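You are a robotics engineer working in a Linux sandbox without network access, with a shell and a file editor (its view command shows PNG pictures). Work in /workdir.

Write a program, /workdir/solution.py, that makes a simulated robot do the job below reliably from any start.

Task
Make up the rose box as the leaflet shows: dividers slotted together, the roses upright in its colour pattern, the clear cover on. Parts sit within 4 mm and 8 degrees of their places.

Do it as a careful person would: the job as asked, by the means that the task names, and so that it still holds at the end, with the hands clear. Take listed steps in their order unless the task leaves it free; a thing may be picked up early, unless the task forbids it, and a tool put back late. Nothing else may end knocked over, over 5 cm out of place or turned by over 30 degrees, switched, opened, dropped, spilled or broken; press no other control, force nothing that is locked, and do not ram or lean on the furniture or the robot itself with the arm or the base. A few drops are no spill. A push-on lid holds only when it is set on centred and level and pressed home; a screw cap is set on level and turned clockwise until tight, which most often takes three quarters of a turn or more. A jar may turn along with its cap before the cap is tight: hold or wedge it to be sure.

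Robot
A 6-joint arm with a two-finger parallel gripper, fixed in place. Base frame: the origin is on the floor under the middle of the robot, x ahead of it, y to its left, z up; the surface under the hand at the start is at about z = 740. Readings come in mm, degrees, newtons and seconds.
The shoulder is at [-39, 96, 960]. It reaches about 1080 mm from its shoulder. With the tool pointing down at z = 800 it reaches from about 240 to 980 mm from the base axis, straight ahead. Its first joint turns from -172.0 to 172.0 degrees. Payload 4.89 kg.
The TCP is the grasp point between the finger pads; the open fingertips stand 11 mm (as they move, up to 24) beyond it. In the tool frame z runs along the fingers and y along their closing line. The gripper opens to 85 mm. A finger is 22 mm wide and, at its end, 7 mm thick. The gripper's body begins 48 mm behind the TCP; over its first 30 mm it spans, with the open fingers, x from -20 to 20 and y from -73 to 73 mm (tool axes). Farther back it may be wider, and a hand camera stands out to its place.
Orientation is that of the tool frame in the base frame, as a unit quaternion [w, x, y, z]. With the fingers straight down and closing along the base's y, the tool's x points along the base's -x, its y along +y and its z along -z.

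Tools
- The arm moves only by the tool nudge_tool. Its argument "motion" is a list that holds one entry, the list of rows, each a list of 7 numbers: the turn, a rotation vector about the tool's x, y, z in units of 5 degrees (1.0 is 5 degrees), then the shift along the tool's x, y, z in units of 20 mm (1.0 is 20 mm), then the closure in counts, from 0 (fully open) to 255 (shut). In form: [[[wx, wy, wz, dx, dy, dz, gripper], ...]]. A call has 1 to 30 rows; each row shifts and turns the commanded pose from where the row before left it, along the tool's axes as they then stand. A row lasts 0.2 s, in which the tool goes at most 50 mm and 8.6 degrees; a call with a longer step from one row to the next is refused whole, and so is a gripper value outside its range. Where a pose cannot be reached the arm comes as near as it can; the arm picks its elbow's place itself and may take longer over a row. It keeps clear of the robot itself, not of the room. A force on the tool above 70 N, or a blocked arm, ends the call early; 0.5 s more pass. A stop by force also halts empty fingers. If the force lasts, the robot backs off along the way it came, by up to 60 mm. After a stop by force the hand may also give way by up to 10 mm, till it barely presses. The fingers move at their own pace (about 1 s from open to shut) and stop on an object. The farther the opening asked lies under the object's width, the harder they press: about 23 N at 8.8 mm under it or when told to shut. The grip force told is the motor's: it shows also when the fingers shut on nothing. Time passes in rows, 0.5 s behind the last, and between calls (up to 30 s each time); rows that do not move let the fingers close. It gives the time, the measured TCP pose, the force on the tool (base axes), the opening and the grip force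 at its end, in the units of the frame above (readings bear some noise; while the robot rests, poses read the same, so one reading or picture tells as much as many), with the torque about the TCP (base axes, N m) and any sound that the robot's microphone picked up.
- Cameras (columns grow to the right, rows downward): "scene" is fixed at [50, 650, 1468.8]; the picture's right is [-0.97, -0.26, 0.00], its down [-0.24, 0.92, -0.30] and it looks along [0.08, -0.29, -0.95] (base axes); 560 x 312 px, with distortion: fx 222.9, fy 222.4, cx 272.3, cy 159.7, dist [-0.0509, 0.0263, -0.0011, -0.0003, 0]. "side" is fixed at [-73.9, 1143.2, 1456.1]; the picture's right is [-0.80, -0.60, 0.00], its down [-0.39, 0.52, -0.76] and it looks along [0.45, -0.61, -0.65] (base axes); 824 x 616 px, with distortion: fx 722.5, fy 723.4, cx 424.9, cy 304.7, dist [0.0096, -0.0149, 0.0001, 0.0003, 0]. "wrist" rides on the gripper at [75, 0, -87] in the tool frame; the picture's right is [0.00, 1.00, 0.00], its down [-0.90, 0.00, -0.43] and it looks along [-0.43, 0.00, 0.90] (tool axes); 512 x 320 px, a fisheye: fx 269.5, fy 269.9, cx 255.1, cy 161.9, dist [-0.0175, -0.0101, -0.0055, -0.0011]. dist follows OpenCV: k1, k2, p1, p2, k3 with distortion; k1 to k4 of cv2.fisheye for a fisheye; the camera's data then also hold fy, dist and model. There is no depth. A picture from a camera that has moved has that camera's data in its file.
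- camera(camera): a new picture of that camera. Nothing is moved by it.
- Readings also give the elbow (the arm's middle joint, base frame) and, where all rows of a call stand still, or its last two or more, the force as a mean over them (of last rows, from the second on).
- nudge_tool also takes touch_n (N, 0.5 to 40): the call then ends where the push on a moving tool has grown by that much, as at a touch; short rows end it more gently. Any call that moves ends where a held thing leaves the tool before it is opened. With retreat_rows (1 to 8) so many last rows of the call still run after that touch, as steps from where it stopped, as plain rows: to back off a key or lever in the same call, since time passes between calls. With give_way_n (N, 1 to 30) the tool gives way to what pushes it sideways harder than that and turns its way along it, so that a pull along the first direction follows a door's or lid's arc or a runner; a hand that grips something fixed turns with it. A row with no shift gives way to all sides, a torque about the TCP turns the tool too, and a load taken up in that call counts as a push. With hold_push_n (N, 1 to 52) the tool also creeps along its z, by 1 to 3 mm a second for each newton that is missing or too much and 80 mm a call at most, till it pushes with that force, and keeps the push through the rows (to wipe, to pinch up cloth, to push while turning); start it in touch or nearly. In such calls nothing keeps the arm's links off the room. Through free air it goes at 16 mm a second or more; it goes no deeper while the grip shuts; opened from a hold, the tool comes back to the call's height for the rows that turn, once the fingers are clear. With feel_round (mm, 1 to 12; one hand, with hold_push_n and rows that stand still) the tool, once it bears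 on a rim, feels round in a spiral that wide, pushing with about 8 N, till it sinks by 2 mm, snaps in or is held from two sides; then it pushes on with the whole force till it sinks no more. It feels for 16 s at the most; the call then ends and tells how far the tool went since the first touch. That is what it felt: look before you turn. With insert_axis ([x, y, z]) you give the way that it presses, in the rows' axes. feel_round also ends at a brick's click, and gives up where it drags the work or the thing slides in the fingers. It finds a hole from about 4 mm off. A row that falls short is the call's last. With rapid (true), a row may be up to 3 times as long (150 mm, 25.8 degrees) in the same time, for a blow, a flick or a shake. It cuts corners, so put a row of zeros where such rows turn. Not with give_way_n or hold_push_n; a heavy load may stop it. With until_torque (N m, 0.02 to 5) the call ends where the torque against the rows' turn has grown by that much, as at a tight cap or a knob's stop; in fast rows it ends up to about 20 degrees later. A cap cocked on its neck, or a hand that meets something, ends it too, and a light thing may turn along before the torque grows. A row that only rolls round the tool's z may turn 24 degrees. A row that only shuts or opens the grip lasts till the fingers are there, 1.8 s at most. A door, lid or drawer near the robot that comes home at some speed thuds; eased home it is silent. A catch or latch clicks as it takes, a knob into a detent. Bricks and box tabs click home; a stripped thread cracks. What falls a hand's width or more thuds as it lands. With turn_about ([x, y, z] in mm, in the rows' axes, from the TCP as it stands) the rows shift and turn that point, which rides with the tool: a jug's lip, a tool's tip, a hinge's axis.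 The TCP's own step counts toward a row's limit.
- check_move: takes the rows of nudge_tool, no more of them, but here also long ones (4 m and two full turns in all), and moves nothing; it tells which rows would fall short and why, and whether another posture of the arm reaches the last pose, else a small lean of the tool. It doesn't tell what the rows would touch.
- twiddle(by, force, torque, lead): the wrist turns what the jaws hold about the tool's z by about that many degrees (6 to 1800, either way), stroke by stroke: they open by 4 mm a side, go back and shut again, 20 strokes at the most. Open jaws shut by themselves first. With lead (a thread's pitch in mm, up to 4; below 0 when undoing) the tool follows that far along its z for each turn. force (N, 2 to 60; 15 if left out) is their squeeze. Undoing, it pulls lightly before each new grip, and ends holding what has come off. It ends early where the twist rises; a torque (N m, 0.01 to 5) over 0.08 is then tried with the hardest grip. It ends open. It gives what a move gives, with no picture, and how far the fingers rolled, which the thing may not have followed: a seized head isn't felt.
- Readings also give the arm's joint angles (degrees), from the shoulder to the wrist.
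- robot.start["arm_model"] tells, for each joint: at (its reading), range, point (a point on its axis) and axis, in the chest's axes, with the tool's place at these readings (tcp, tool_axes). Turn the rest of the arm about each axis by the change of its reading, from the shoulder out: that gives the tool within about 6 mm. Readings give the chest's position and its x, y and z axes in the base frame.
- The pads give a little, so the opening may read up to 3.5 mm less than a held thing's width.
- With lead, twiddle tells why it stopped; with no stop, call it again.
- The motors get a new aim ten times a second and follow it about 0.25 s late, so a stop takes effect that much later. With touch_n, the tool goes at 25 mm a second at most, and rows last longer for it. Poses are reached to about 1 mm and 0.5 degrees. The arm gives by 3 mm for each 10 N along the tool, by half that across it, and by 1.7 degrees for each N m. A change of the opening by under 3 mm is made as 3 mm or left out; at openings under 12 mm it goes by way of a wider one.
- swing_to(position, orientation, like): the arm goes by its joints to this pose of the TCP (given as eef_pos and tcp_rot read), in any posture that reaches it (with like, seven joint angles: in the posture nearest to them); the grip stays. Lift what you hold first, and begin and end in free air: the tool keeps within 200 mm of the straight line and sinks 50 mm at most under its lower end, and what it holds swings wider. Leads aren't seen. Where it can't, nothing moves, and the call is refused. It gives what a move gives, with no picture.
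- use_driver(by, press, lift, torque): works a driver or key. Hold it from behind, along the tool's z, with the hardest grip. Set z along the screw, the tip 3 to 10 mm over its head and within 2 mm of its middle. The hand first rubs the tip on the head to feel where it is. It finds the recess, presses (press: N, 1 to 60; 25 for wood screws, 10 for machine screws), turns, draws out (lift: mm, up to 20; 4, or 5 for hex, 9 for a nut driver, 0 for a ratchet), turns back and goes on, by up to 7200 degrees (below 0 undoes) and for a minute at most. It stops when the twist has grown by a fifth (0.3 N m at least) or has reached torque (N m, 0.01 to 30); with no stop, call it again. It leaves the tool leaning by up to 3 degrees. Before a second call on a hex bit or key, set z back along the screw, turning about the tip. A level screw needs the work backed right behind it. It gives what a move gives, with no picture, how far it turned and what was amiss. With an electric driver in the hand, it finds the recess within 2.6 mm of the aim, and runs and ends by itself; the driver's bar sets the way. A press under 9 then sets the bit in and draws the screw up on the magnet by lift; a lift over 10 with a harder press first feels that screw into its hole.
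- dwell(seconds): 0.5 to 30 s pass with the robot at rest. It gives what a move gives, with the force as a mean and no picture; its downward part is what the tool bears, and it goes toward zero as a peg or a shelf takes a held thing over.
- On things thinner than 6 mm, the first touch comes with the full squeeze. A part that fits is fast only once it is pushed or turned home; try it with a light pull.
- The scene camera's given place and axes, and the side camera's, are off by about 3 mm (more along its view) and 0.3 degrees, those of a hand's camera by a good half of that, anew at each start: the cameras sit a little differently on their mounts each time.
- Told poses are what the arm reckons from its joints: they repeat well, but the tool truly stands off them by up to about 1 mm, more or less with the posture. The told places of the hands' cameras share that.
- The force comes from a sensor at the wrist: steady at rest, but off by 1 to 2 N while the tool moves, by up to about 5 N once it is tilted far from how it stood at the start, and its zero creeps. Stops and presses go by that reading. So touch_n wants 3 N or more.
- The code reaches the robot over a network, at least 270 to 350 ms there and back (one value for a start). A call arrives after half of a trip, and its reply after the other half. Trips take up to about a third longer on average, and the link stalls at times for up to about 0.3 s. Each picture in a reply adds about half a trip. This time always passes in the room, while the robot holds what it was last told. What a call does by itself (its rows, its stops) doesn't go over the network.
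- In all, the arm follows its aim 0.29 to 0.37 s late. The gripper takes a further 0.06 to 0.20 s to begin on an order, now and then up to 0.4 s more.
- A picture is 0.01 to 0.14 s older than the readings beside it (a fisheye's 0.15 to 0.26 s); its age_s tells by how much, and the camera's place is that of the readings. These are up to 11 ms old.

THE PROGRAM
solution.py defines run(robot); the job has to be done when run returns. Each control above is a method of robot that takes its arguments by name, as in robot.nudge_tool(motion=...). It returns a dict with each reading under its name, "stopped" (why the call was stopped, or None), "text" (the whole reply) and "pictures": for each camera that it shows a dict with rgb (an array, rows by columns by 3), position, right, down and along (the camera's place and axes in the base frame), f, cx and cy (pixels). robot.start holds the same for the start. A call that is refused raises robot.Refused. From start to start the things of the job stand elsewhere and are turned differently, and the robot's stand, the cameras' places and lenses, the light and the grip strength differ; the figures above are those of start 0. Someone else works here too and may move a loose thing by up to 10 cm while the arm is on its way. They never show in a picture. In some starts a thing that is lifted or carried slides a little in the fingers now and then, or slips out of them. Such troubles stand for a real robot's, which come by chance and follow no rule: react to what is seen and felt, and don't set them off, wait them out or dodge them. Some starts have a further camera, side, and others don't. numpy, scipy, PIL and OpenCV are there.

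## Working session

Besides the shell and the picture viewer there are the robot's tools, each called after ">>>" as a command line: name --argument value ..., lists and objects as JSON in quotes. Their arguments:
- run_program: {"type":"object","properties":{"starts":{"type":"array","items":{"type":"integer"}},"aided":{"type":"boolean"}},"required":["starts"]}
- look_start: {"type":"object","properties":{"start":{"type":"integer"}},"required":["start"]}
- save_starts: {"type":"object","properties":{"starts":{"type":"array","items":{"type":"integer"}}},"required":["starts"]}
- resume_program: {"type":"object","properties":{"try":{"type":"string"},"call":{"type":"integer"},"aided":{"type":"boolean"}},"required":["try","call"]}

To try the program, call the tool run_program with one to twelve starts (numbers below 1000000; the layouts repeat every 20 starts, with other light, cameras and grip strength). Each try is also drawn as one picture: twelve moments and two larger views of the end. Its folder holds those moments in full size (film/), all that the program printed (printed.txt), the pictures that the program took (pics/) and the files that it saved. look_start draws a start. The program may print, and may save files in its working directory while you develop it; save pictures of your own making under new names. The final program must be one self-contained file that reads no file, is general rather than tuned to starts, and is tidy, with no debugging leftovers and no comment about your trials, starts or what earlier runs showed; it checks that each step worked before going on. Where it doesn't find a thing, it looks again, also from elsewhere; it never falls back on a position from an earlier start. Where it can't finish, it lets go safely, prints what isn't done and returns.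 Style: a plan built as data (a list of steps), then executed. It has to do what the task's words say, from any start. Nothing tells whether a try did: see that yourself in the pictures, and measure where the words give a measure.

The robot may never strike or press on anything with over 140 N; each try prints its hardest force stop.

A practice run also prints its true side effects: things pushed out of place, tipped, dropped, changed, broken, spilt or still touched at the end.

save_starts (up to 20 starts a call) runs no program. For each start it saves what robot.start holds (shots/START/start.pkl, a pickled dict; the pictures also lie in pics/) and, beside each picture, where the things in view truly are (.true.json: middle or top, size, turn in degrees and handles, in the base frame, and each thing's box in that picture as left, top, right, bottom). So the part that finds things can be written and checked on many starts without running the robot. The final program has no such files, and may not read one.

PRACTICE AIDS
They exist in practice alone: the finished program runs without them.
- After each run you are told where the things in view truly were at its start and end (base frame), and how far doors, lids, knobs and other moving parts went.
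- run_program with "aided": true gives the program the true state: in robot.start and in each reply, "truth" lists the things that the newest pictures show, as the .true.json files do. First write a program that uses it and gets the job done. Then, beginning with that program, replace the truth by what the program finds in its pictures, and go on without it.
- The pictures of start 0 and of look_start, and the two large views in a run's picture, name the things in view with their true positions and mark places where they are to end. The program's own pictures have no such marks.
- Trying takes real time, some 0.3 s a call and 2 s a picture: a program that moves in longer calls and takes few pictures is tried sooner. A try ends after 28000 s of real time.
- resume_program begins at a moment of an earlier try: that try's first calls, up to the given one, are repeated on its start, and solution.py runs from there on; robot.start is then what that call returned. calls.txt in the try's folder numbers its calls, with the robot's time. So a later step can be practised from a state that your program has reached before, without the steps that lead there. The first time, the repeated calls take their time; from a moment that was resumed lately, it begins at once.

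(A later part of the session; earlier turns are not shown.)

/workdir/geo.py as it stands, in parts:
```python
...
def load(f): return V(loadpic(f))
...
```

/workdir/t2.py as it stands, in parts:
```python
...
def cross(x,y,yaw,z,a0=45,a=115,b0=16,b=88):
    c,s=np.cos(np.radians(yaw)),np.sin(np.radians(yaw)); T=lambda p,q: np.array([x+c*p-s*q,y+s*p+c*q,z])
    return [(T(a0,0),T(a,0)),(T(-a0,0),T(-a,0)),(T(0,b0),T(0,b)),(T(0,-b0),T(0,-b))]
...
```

View /workdir/v/a.png

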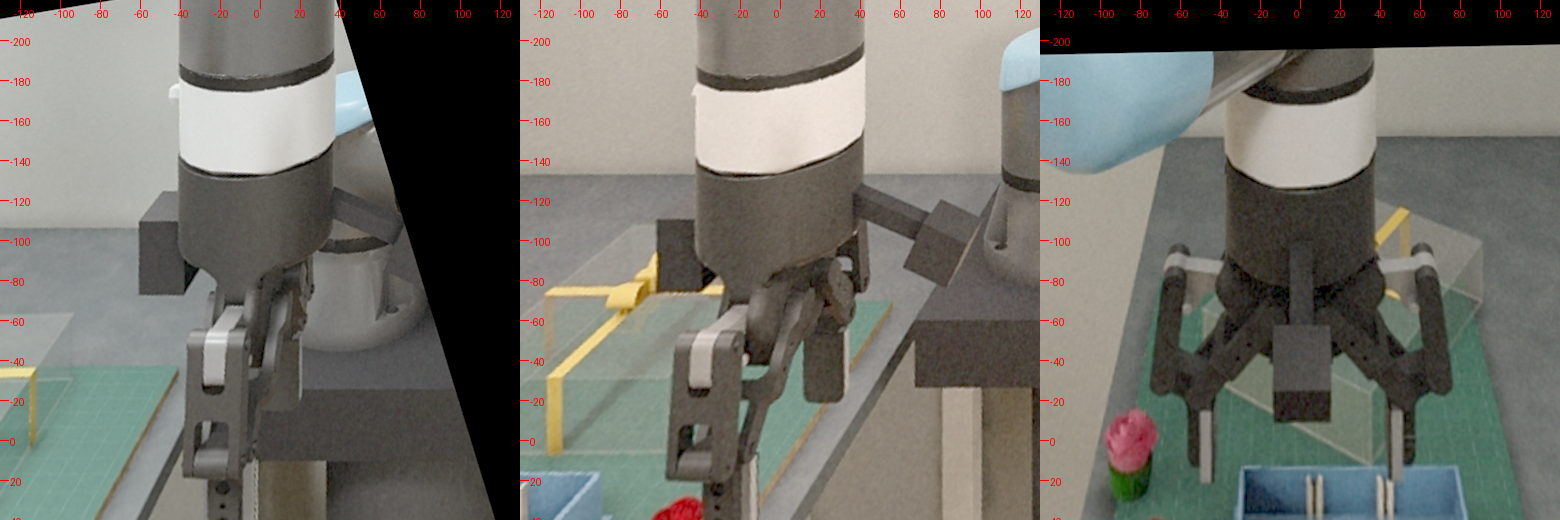

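```bash
cd /workdir; mkdir -p src; cat > src/1_core.py <<'EOF'
"""Make up the rose gift box: slot the dividers in, set the roses, put the cover on.

Lengths are in mm, angles in degrees, forces in N, all in the base frame.
"""
from collections import namedtuple

import cv2
import numpy as np
from scipy.ndimage import gaussian_filter1d
from scipy.optimize import least_squares
from scipy.spatial.transform import Rotation

# Heights of the work place.
TABLE = 740.0
MAT = TABLE + 9
FLOOR = MAT + 3                 # the inside of the box
RIM = MAT + 43
TRAVEL = 900.0                  # the TCP clears everything here, also with a part in the hand
SURVEY = 960.0

# Sizes of the parts.
PITCH = 58.0                    # of the cells
RIM_HALF = (117.0, 88.0)        # middle lines of the box's walls
WALL = 2.0
LONG, SHORT = 231.0, 173.0
DIVIDER_HEIGHT, DIVIDER_THICKNESS = 34.0, 3.0
ROSE_HEIGHT, HEAD_RADIUS = 56.0, 21.0
COVER_HALF, COVER_HEIGHT = (121.5, 92.5), 66.0
RIBBON, KNOT, BOW = 12.0, 18.0, 74.0

# The hand.
WIDEST = 85.0
CAMERA = np.array([75.0, 0.0, -87.0])
UP = np.array([0.0, 0.0, 1.0])


class Setback(Exception):
    """An attempt failed in a way that a new attempt may mend."""


# ---------------------------------------------------------------- geometry

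def wrap(angle, period=360.0):
    return (angle + period / 2) % period - period / 2


def direction(angle):
    return np.array([np.cos(np.radians(angle)), np.sin(np.radians(angle)), 0.0])


def bearing(vector):
    return float(np.degrees(np.arctan2(vector[1], vector[0])))


def turn(axis, angle):
    return Rotation.from_rotvec(np.radians(angle) * np.asarray(axis, float)).as_matrix()


def attitude(heading, lean=0.0):
    """Tool axes with the camera looking along `heading` and the fingers leaning that way."""
    return turn(UP, heading) @ turn([0, 1, 0], -lean) @ np.diag([-1.0, 1.0, -1.0])


def apart(a, b):
    return float(np.hypot(a[0] - b[0], a[1] - b[1]))


class Place(namedtuple("Place", "x y yaw")):
    """Where a thing stands on the table."""

    def at(self, along=0.0, across=0.0, z=0.0):
        return (np.array([self.x, self.y, z]) + along * direction(self.yaw)
                + across * direction(self.yaw + 90))

    def shifted(self, along=0.0, across=0.0, by=0.0):
        return Place(*self.at(along, across)[:2], self.yaw + by)

    def facing(self, heading):
        """The same place of a thing with two like ends, with its yaw nearest to `heading`."""
        return Place(self.x, self.y, heading + wrap(self.yaw - heading, 180))

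    def local(self, points):
        offset = np.asarray(points, float)[..., :2] - [self.x, self.y]
        return offset @ np.array([direction(self.yaw)[:2], direction(self.yaw + 90)[:2]]).T


class Pose(namedtuple("Pose", "position axes")):
    """A pose of the tool."""

    def moved(self, shift):
        return Pose(self.position + shift, self.axes)

    def at_height(self, z):
        return Pose(np.array([*self.position[:2], z]), self.axes)

    def turned(self, axis, angle, about):
        rotation = turn(axis, angle)
        return Pose(about + rotation @ (self.position - about), rotation @ self.axes)

    def carrying(self, start, goal):
        """The pose that takes a thing, held at place `start` in this pose, to place `goal`."""
        return self.turned(UP, goal.yaw - start.yaw, start.at()).moved(goal.at() - start.at())

    @property
    def heading(self):
        return bearing(self.axes[:, 1]) - 90


def camera_pose(point, heading, lean=0.0):
    """The pose with the camera straight above `point` and the TCP at its height."""
    axes = attitude(heading, lean)
    return Pose(point - (axes @ CAMERA) * [1, 1, 0], axes)


def tip_length(opening):
    """How far the fingertips stand beyond the TCP."""
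    return np.sqrt(57.5 ** 2 - (opening / 2 - 5.7) ** 2) - 33.0


def hand_blocks(opening):
    """The hand as blocks in the tool frame, each given by its x, y and z ranges."""
    tip, half = tip_length(opening), opening / 2
    blocks = [((-20, 20), (-73, 73), (-95, -48)), ((-58, 40), (-40, 40), (-200, -80)),
              ((62, 88), (-14, 14), (-110, -81)), ((88, 99), (-14, 14), (-115, -95))]
    for side in (-1, 1):
        blocks += [((-11, 11), (side * half, side * (half + 8)), (tip - 38, tip)),
                   ((-14, 14), (side * half, side * (half + 17)), (tip - 46, tip - 32)),
                   ((-20, 20), (side * (half + 2), side * (half + 33)), (-60, tip - 42))]
    return blocks


def block_points(block, spacing):
    ranges = [np.linspace(a, b, int(np.ceil(abs(b - a) / spacing)) + 1) for a, b in block]
    return np.stack(np.meshgrid(*ranges), -1).reshape(-1, 3)


class Obstacle(namedtuple("Obstacle", "place half radius top")):
    """An upright prism: a rectangle of the given half sizes, grown by `radius`."""

    def distance(self, points):
        outside = np.maximum(np.abs(self.place.local(points)) - self.half, 0)
        return np.maximum(np.linalg.norm(outside, axis=-1) - self.radius, points[..., 2] - self.top)


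def clearance(pose, opening, obstacles):
    """The least distance from the hand to the obstacles."""
    points = np.concatenate([block_points(block, 9) for block in hand_blocks(opening)])
    points = pose.position + points @ pose.axes.T
    points = points[points[:, 2] < TRAVEL]
    return min((obstacle.distance(points).min(initial=99.0) for obstacle in obstacles), default=99.0)


# ---------------------------------------------------------------- the arm

class Arm:
    """Moves the tool along straight lines and keeps track of the commanded pose."""

    def __init__(self, robot):
        self.robot = robot
        self.reading = robot.start
        self.aim = self.pose
        self.opening = WIDEST
        model = robot.start["arm_model"]
        points, axes = np.array(model["point"]), np.array(model["axis"])
        lateral = axes[1]
        self.base = np.array(robot.start["chest position"]) + points[0]
        self.stretch = sum(np.linalg.norm(np.cross(points[b] - points[a], lateral))
                           for a, b in ((1, 3), (3, 4)))
        self.side_offset = (points[6] - points[0]) @ lateral
        self.wrist_length = abs((points[6] - points[4]) @ axes[5])
        self.hand_length = (np.array(model["tcp"]) - points[5]) @ axes[6]

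    @property
    def pose(self):
        w, x, y, z = self.reading["tcp_rot"]
        return Pose(np.array(self.reading["eef_pos"], float), Rotation.from_quat([x, y, z, w]).as_matrix())

    @property
    def force(self):
        return np.array(self.reading["contact_force"], float)

    @property
    def width(self):
        return self.reading["gripper_width"]

    def outward(self, point):
        return bearing(np.asarray(point)[:2] - self.base[:2])

    def posture(self, pose):
        """The reach that is to spare at a pose, and the angle of the last joint there."""
        along = pose.axes[:, 2]
        wrist = pose.position - self.hand_length * along - self.base
        radius = max(np.hypot(*wrist[:2]), self.side_offset)
        lateral = direction(bearing(wrist) - np.degrees(np.arcsin(self.side_offset / radius)) + 90)
        link = np.cross(along, lateral)
        link /= np.linalg.norm(link)
        spare = self.stretch - np.linalg.norm(np.cross(wrist - self.wrist_length * link, lateral))
        return spare, np.degrees(np.arctan2(link @ pose.axes[:, 1], -link @ pose.axes[:, 0]))

    def reaches(self, *poses):
        for pose in poses:
            spare, roll = self.posture(pose)
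            if spare < 4 or abs(roll) > 155 or apart(pose.position, self.base) < 230:
                return False
        return True

    def easier(self, point, yaw):
        """Of the two headings along a line, the one that points away from the robot."""
        outward = self.outward(point)
        return outward + wrap(yaw - outward, 180)

    def within_reach(self, pose):
        """The pose, drawn in or pushed out just so far that the arm takes it with ease."""
        outward = direction(self.outward(pose.position))
        pose = pose.moved(outward * max(0.0, 300 - apart(pose.position, self.base)))
        while self.posture(pose)[0] < 6:
            pose = pose.moved(-4 * outward)
        return pose

    def _send(self, rows, **limits):
        counts = int(round(255 * (1 - self.opening / WIDEST)))
        motion = [[float(value) for value in row] + [counts] for row in rows]
        self.reading = self.robot.nudge_tool(motion=[motion], **limits)
        return self.reading["stopped"]

    def _rows(self, goal, stride):
        """Rows from the commanded pose to the goal, turning the way that the last joint allows."""
        start = self.aim
        spin = wrap(goal.heading - start.heading)
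        if abs(self.posture(start)[1] - spin - self.posture(goal)[1]) > 180:
            spin -= 360 * np.sign(spin)
        tilt = Rotation.from_matrix(start.axes.T @ turn(UP, -spin) @ goal.axes).as_rotvec()
        shift = goal.position - start.position
        angle = np.hypot(spin, np.degrees(np.linalg.norm(tilt))) * 1.05
        count = int(np.ceil(max(np.linalg.norm(shift) / stride, angle / 8, 1)))
        rows, poses = [], [start]
        for part in np.arange(1, count + 1) / count:
            axes = turn(UP, spin * part) @ start.axes @ Rotation.from_rotvec(tilt * part).as_matrix()
            before = poses[-1].axes
            rows.append([*np.degrees(Rotation.from_matrix(before.T @ axes).as_rotvec()) / 5,
                         *before.T @ shift / count / 20])
            poses.append(Pose(start.position + shift * part, axes))
        return rows, poses[1:]

    def move(self, goal, stride=40.0, touch=None, bearing_on=False):
        """Go straight to a pose. With `touch`, stop at that force and tell whether it was met.

        `bearing_on` says that the tool may end in contact, so that it stands off its aim.
        """
        rows, poses = self._rows(goal, stride)
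        limits = {"touch_n": touch} if touch else {}
        for first in range(0, len(rows), 30):
            stopped = self._send(rows[first:first + 30], **limits)
            self.aim = poses[first:first + 30][-1]
            error = self.pose.position - self.aim.position
            if stopped or (np.linalg.norm(error) > 2.5 and not bearing_on):
                self.aim = self.pose
            elif not bearing_on:
                self.aim = self.aim.moved(0.3 * error)
            if stopped and touch and "as much as was asked" in stopped:
                return True
            if stopped:
                raise Setback(stopped)
        return False

    def rise(self, z, stride=40.0):
        if self.aim.position[2] < z - 1:
            self.move(self.within_reach(self.aim.at_height(z)), stride)

    def travel(self, goal, z=TRAVEL, stride=40.0):
        """Go to a pose by way of a height at which nothing is in the way."""
        self.rise(z, stride)
        if goal.position[2] < z - 1:
            self.move(self.within_reach(goal.at_height(z)), stride)
        self.move(goal, stride)

    def set_opening(self, opening):
        self.opening = float(np.clip(opening, 0, WIDEST))
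        self._send([[0] * 6])
        return self.width


# ---------------------------------------------------------------- pictures

class View:
    """A picture with its camera. `mount` corrects the camera's shift and turn in its own axes."""

    def __init__(self, picture, mount=np.zeros(6), pose=None, opening=WIDEST):
        self.picture, self.pose, self.opening = picture, pose, opening
        self.rgb = np.asarray(picture["rgb"], np.float32)
        u, _, vt = np.linalg.svd(np.array([picture[k] for k in ("right", "down", "along")], float))
        self.told = np.array(picture["position"], float), u @ vt
        self.focal = np.array([picture["f"], picture.get("fy", picture["f"])])
        self.centre = np.array([picture["cx"], picture["cy"]])
        self.fisheye = picture.get("model") == "fisheye"
        self.dist = np.array(picture.get("dist", np.zeros(5)), float)
        self.remount(mount)

    def remount(self, mount):
        position, axes = self.told
        self.position = position + mount[:3] @ axes
        self.axes = Rotation.from_rotvec(np.radians(mount[3:])).as_matrix() @ axes

    def project(self, points):
        """Pixels of points; those behind or far beside the camera come to lie off the picture."""
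        q = (np.asarray(points, float) - self.position) @ self.axes.T
        radius = np.hypot(q[..., 0], q[..., 1]) + 1e-9
        angle = np.arctan2(radius, q[..., 2])
        seen = angle < 1.12
        angle, k = np.minimum(angle, 1.12), self.dist
        if self.fisheye:
            bent = angle * np.polyval([*k[::-1], 1], angle ** 2)
            flat = q[..., :2] * (bent / radius)[..., None]
        else:
            x, y = np.moveaxis(q[..., :2] * (np.tan(angle) / radius)[..., None], -1, 0)
            r2 = x * x + y * y
            gain = np.polyval([k[4], k[1], k[0], 1], r2)
            flat = np.stack([x * gain + 2 * k[2] * x * y + k[3] * (r2 + 2 * x * x),
                             y * gain + k[2] * (r2 + 2 * y * y) + 2 * k[3] * x * y], -1)
        return np.where(seen[..., None], flat * self.focal + self.centre, -1000.0)

    def sights(self, pixels):
        """Unit rays of a fisheye's pixels, in the camera's axes."""
        flat = (np.asarray(pixels, float) - self.centre) / self.focal
        bent = np.linalg.norm(flat, axis=-1) + 1e-9
        angle = bent
        for _ in range(8):
            angle = bent / np.polyval([*self.dist[::-1], 1], angle ** 2)
        return np.concatenate([flat * (np.sin(angle) / bent)[..., None], np.cos(angle)[..., None]], -1)

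    def on_level(self, pixels, z):
        rays = self.sights(pixels) @ self.axes
        return self.position + rays * ((z - self.position[2]) / rays[..., 2])[..., None]

    def sample(self, image, points):
        return sample(image, self.project(points))

    @property
    def clear(self):
        """1 where the picture shows the room, 0 where the hand may hide it."""
        mask = np.ones(self.rgb.shape[:2], np.float32)
        if self.pose is not None:
            for block in hand_blocks(self.opening)[4:]:
                pixels = self.project(self.pose.position + block_points(block, 20) @ self.pose.axes.T)
                hull = cv2.convexHull(pixels[pixels[:, 0] > -999].astype(np.int32))
                cv2.fillConvexPoly(mask, hull, 0)
        return cv2.erode(mask, np.ones((7, 7)))


def sample(image, pixels):
    """The image's values at any array of pixels; zero off the picture."""
    pixels = np.asarray(pixels, np.float32)
    flat = pixels.reshape(-1, 2)
    rows = np.pad(flat, ((0, -len(flat) % 512), (0, 0))).reshape(-1, 512, 2)
    values = cv2.remap(np.asarray(image, np.float32), rows[..., 0], rows[..., 1], cv2.INTER_LINEAR)
    return values.reshape(-1, *image.shape[2:])[:len(flat)].reshape(pixels.shape[:-1] + image.shape[2:])


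def blurred(image, sigma):
    return cv2.GaussianBlur(np.asarray(image, np.float32), (0, 0), sigma)


class Grid:
    """A level square of sample points, for views from above."""

    def __init__(self, centre, half, cell):
        self.cell = cell
        steps = np.arange(-half, half + cell / 2, cell)
        self.xy = np.stack(np.meshgrid(centre[0] + steps, centre[1] + steps), -1)

    def at(self, z):
        return np.dstack([self.xy, np.full(self.xy.shape[:2], z)])

    def stencil(self, half, yaw):
        """Coordinates along and across `yaw` on a small square of cells."""
        steps = np.arange(-int(half / self.cell), int(half / self.cell) + 1) * self.cell
        return np.moveaxis(Place(0, 0, yaw).local(np.stack(np.meshgrid(steps, steps), -1)), -1, 0)

    def best_match(self, image, half, shape, yaws):
        """The place where the mean of an image under `shape(along, across)` is greatest."""
        best = (-np.inf, None)
        for yaw in yaws:
            kernel = shape(*self.stencil(half, yaw)).astype(np.float32)
            score = cv2.filter2D(image, -1, kernel / kernel[kernel > 0].sum(), borderType=cv2.BORDER_CONSTANT)
            best = max(best, (float(score.max()), Place(*self.xy.reshape(-1, 2)[score.argmax()], yaw)),
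                       key=lambda match: match[0])
        return best


def trace_band(view, image, start, end, width, leeway):
    """Pixels on the middle line of a bright, level band that runs about from start to end."""
    length = np.linalg.norm(end - start)
    along = (end - start) / length
    points = start + np.linspace(0, length, max(2, int(length / 4)))[:, None] * along
    pixels = view.project(points)
    tangents, sides = view.project(points + along) - pixels, view.project(points + np.cross(UP, along)) - pixels
    found = []
    for pixel, tangent, side in zip(pixels, tangents, sides):
        if not 0 < np.linalg.norm(tangent) < 20:
            continue
        tangent = tangent / np.linalg.norm(tangent)
        normal = np.array([-tangent[1], tangent[0]])
        scale = min(abs(side @ normal), 20)
        half, reach = max(width * scale / 2, 1.1), max(leeway * scale, 1.5)
        offsets = np.arange(-(reach + half + 2), reach + half + 2, 0.25)
        patch = pixel + offsets[None, :, None] * normal + np.arange(-2, 3)[:, None, None] * tangent
        inside = ((patch > 0) & (patch < np.array(image.shape[::-1]) - 1)).all((0, 2))
        profile = sample(image, patch).mean(0)
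        slope = gaussian_filter1d(profile, 2.4, order=1) * 4 * (gaussian_filter1d(inside * 1.0, 2.4) > 0.99)
        middles = np.arange(-reach, reach, 0.05)
        rising, falling = np.interp(middles - half, offsets, slope), -np.interp(middles + half, offsets, slope)
        strength = np.sqrt(np.maximum(rising, 0) * np.maximum(falling, 0))
        best = strength.argmax()
        if 0 < best < len(middles) - 1 and strength[best] > 0.03 * (np.interp(middles[best], offsets, profile) + 20):
            found.append(pixel + middles[best] * normal)
    return np.reshape(found, (-1, 2))


def fit_bands(views, images, lines, guess, width, leeways, spread, before=None):
    """Fit the parameters of `lines(parameters)` to the bands that the views show.

    `spread` tells how far each parameter may stray from the guess, and `before` is called
    with the parameters ahead of each use of the views. Gives the parameters and the number
    of points that bear out each line.
    """
    guess = parameters = np.array(guess, float)

    def misses(values):
        if before:
            before(values)
        segments, errors = lines(values), []
        for view, index, sights in traces:
            normal = np.cross(segments[index][0] - view.position, segments[index][1] - view.position)
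            errors.append(view.focal[0] * sights @ view.axes @ normal / np.linalg.norm(normal))
        return errors

    for leeway in leeways:
        traces = [(view, index, view.sights(trace_band(view, image, *segment, width, leeway)))
                  for view, image in zip(views, images) for index, segment in enumerate(lines(parameters))]
        for scale in (leeway, 0.4):
            parameters = least_squares(lambda values: np.concatenate([*misses(values), 0.4 * (values - guess) / spread]),
                                       parameters, loss="cauchy", f_scale=scale).x
        errors = misses(parameters)
    support = np.zeros(len(lines(parameters)), int)
    for (_, index, _), error in zip(traces, errors):
        support[index] += np.sum(np.abs(error) < 1.0)
    return parameters, support
EOF
cat > src/2_see.py <<'EOF'


# ---------------------------------------------------------------- colours

def channels(view, sigma=0.8):
    return np.moveaxis(blurred(view.rgb, sigma) + 4, -1, 0)


def is_blue(view):
    r, g, b = channels(view)
    return (b > 1.4 * r) & (b > 1.1 * g) & (b > 30)


def is_mat(view):
    r, g, b = channels(view, 1.2)
    return (g > 1.22 * r) & (g > 1.04 * b) & (b > 0.6 * g)


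def is_cream(view):
    r, g, b = channels(view)
    return (r > 0.98 * g) & (r < 1.25 * g) & (b > 0.62 * g) & (b < 1.02 * g) & (g > 0.55 * np.percentile(g, 99.5))


def yellowness(view):
    r, g, b = np.moveaxis(view.rgb, -1, 0)
    return np.maximum(np.minimum(r, 1.25 * g) - b - 10, 0)


# ---------------------------------------------------------------- the box

def rim_lines(box):
    a, b = RIM_HALF
    return ([(box.at(6 - a, s * b, RIM), box.at(a - 6, s * b, RIM)) for s in (-1, 1)]
            + [(box.at(s * a, 6 - b, RIM), box.at(s * a, b - 6, RIM)) for s in (-1, 1)])


def spot_box(views, centre):
    """Roughly where blue patches of the box's size lie within green, the likeliest first."""
    grid, found = Grid(centre, 1100, 6), []
    for view in views:
        points = grid.at((MAT + RIM) / 2)
        blue = cv2.morphologyEx(np.uint8(view.sample(is_blue(view), points) > 0.5), cv2.MORPH_OPEN, np.ones((3, 3)))
        green = view.sample(is_mat(view), points)
        count, labels, stats, _ = cv2.connectedComponentsWithStats(blue)
        for label in range(1, count):
            share = stats[label, cv2.CC_STAT_AREA] * grid.cell ** 2 / (4 * RIM_HALF[0] * RIM_HALF[1])
            if 0.2 < share < 2.5:
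                patch = np.uint8(labels == label)
                ring = cv2.dilate(patch, np.ones((13, 13))) > patch
                found.append((green[ring].mean() * min(share, 1), grid.xy[patch > 0].mean(0)))
    return [point for score, point in sorted(found, key=lambda entry: -entry[0]) if score > 0.04]


def search_box(view, centre):
    """The box's place from its bright rim, anywhere near a point."""
    grid = Grid(centre, 300, 2.0)
    light = view.rgb.mean(2)
    ridge = cv2.morphologyEx(blurred(light, 0.6), cv2.MORPH_TOPHAT, np.ones((5, 5))) / (light + 20)
    ridge = np.minimum(ridge, 0.15) * is_blue(view)
    ridge = blurred(view.sample(ridge, grid.at(RIM)), 1.2)

    def outline(along, across):
        return np.abs(np.maximum(np.abs(along) - RIM_HALF[0], np.abs(across) - RIM_HALF[1])) < 1.5

    return grid.best_match(ridge, 150, outline, np.arange(0, 180, 2.0))[1]


def fit_box(view, guess):
    """The box's place near a guess, or None where the view doesn't bear it out."""
    values, support = fit_bands([view], [view.rgb.mean(2)], lambda v: rim_lines(Place(*v)), guess, WALL,
                                (5, 2, 1.2), [20, 20, 10])
    if support[:2].max() >= 15 and support[2:].max() >= 15 and np.sum(support >= 8) >= 3:
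        return Place(*values)
    return None


def fit_mount(views, box):
    """The hand camera's error on its mount, from views of the box under several headings."""
    def remount(values):
        for view in views:
            view.remount(values[3:])

    values, support = fit_bands(views, [view.rgb.mean(2) for view in views], lambda v: rim_lines(Place(*v[:3])),
                                [*box, *np.zeros(6)], WALL, (6, 2.5, 1.2), [30, 30, 10, 2, 2, 2, 0.1, 0.1, 0.1], remount)
    if support.min() < 30:
        raise Setback("the box's rim doesn't show in all views")
    return Place(*values[:3]), values[3:]


# ---------------------------------------------------------------- the dividers

def spot_dividers(view):
    """Rough places and lengths of the upright dividers that a view shows whole."""
    grid, found = Grid(view.position, 400, 1.0), []
    points = grid.at(MAT + DIVIDER_HEIGHT)
    cream = np.uint8(view.sample(is_cream(view) * view.clear, points) > 0.5)
    count, labels, stats, _ = cv2.connectedComponentsWithStats(cream)
    for label in np.flatnonzero(stats[1:, cv2.CC_STAT_AREA] > 200) + 1:
        (x, y), (a, b), yaw = cv2.minAreaRect(np.float32(grid.xy[labels == label]))
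        found.append((Place(x, y, yaw if a > b else yaw + 90), max(a, b), min(a, b)))
    return found


def fit_top_edge(view, guess, top, reach, leeway):
    """The line of a divider's top edge over the stretch `reach`; its place along it is kept."""
    def lines(values):
        place = guess.shifted(0, *values)
        return [(place.at(reach[0], 0, top), place.at(reach[1], 0, top))]

    values, support = fit_bands([view], [view.rgb[..., 0]], lines, [0, 0], DIVIDER_THICKNESS, (leeway, 1.5), [20, 10])
    return guess.shifted(0, *values) if support[0] >= 0.5 * (reach[1] - reach[0]) / 4 else None


def edge_profile(view, place, top, steps):
    """The brightness along a divider's top edge, as a share of the usual."""
    points = place.at(0, 0, top) + steps[:, None, None] * direction(place.yaw) \
        + np.array([-0.5, 0, 0.5])[:, None] * direction(place.yaw + 90)
    seen = view.sample(np.ones(view.rgb.shape[:2]), points).min(1) > 0.99
    profile = view.sample(view.rgb[..., 0], points).mean(1)
    return profile / max(np.percentile(profile, 80), 1), seen


def fit_near_end(view, place, length, top, leeway):
    """The divider's place from the end that points against its yaw, or None."""
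    steps = np.arange(-leeway - 4, leeway + 12, 0.1) - length / 2
    profile, seen = edge_profile(view, place, top, steps)
    slope = gaussian_filter1d(profile, 5, order=1) * 10 * (gaussian_filter1d(seen * 1.0, 5) > 0.99)
    strong = np.flatnonzero(slope > max(0.7 * slope.max(), 0.08))
    if not len(strong):
        return None
    last = strong[strong > strong[-1] - 15]
    return place.shifted(steps[last[slope[last].argmax()]] + length / 2)


def fit_near_slot(view, place, top, leeway):
    """A long divider's place from the slot that lies against its yaw, or None."""
    steps = np.arange(-leeway - 8, leeway + 8, 0.1) - PITCH
    profile, seen = edge_profile(view, place, top, steps)
    slope = gaussian_filter1d(profile, 5, order=1) * 10 * (gaussian_filter1d(seen * 1.0, 5) > 0.99)
    return steps, profile
EOF
cat > src/3_job.py <<'EOF'


# ---------------------------------------------------------------- the job

class Job:
    def __init__(self, robot):
        self.robot, self.arm = robot, Arm(robot)
        self.mount = np.zeros(6)
        self.box = None

    def look(self):
        picture = self.robot.camera(camera="wrist")["pictures"]["wrist"]
        return View(picture, self.mount, self.arm.pose, self.arm.width)

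    def look_from(self, pose, z=TRAVEL):
        self.arm.travel(self.arm.within_reach(pose), z)
        return self.look()

    def find_box(self):
        arm = self.arm
        views = [View(picture) for picture in self.robot.start["pictures"].values()]
        for point in spot_box(views, arm.base):
            pose = Pose(np.array([*point, SURVEY]), attitude(arm.outward(point)))
            view = self.look_from(pose, SURVEY)
            box = fit_box(view, search_box(view, point))
            if box:
                break
        away = arm.easier(box, box.yaw + 90)
        box = box.facing(away + 90)
        views = [self.look_from(Pose(box.at(z=z), attitude(away + by)), z)
                 for by, z in ((-90, 900), (0, 900), (90, 900), (0, 850))]
        self.box, self.mount = fit_mount(views, box)
        print("box", self.box, "mount", self.mount)
EOF
cat > src/9_dev.py <<'EOF'


import json as _json
np.set_printoptions(suppress=True,precision=2,linewidth=220)
class _Log:
    def __init__(s,r): s._r=r; s.start=r.start; s.Refused=r.Refused; s.n=0; s.last=r.start; s.f=open('log.jsonl','w'); s.truth=r.start.get('truth')
    def __getattr__(s,name):
        def call(**kw):
            r=getattr(s._r,name)(**kw); s.n+=1
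            if 'truth' in r: s.truth=r['truth']
            if 'eef_pos' in r:
                s.last=r
                extra={k:v for k,v in kw.items() if k!='motion'}
                print('   #%d'%s.n,'t',r['t'],r['eef_pos'],'F',r['contact_force'],'M',r['moment'],'w',r['gripper_width'],r['finger_force'],extra or '',(r['stopped'] or '')[:90], [l for l in r['text'].split('\n') if 'sound' in l or 'short' in l or 'felt' in l] or '')
            if name=='camera':
                p=r['pictures'][kw['camera']]
                s.f.write(_json.dumps({'n':s.n,'cam':kw['camera'],'pos':[float(x) for x in p['position']],'eef':s.last['eef_pos'],'rot':s.last['tcp_rot'],'w':s.last['gripper_width'],'truth':r.get('truth')})+'\n'); s.f.flush()
                print('   #%d'%s.n,'picture',kw['camera'])
            return r
        return call
_run=run
def run(robot): _run(_Log(robot))
EOF
cat > src/4_exp.py <<'EOF'
def run(robot):
    job=Job(robot); arm=job.arm; job.find_box(); box=job.box
    for along in (-330,-150,30,210,390):
        p=box.at(along,60,SURVEY); h=arm.easier(p,box.yaw)
        job.look_from(Pose(p+15*direction(h),attitude(h)),SURVEY)
    p=box.at(285,-67,920); h=arm.easier(p,box.yaw)
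    v=job.look_from(camera_pose(p-100*direction(h),h))
    print([(np.round(a,1),round(b),round(c)) for a,b,c in spot_dividers(v)])
EOF
cat src/1_core.py src/2_see.py src/3_job.py src/4_exp.py src/9_dev.py > solution.py
python3 - <<'EOF'
import pickle, numpy as np, time
import solution as S
for i in range(20):
    s=pickle.load(open(f'shots/{i}/start.pkl','rb'))
    class R: start=s
    a=S.Arm(R)
    print(i,[np.round(p) for p in S.spot_box([S.View(s['pictures'][k]) for k in ('scene','wrist')],a.base)], np.round(a.posture(a.pose),1), s['joint angles'][-1])
print(a.stretch,a.side_offset,a.wrist_length,a.hand_length,a.base)
EOF
```

```text
0 [array([423., 427.]), array([413., 436.])] [314.2  46.1] 46.1
1 [array([849., 107.]), array([750., 138.])] [407.1  32.9] 32.9
2 [array([481., 433.]), array([478., 427.])] [375.5  13. ] 13.1
3 [array([431., 428.]), array([428., 423.])] [360.   44.3] 44.2
4 [array([428., 399.])] [352.5   6.3] 6.3
5 [array([ 684., -529.]), array([ 667., -510.])] [264.2 -59.1] -59.0
6 [array([ 734., -471.]), array([ 734., -443.])] [293.2   2.1] 2.1
7 [array([426., 421.]), array([431., 422.])] [298.8  51.2] 51.2
8 [array([424., 424.]), array([428., 424.])] [280.5  81.1] 81.1
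9 [array([529., 426.]), array([523., 426.])] [263.6   5.3] 5.2
10 [array([780.,  34.]), array([785.,  73.])] [339.4   8.1] 8.1
11 [array([423., 428.]), array([441., 441.])] [265.2  77.1] 77.2
12 [array([470., 425.]), array([486., 427.])] [258.7  78.4] 78.5
13 [array([434., 418.]), array([455., 428.])] [224.2  23.8] 23.8
14 [array([427., 375.]), array([434., 370.])] [325.2  76.5] 76.5
15 [array([530., 676.]), array([456., 677.])] [244.2  88. ] 88.0
16 [array([629., 475.]), array([624., 473.])] [237.8  37.2] 37.3
17 [array([477., 378.]), array([494., 441.])] [213.8  70.1] 70.1
18 [array([479., 373.]), array([476., 381.])] [277.7  33.6] 33.6
19 [array([861.,  97.]), array([850., 109.])] [315.3   3.7] 3.7
817.0459316394513 133.95787 99.99928000000003 242.08686999999998 [ 60.    0.1 960.1]
```

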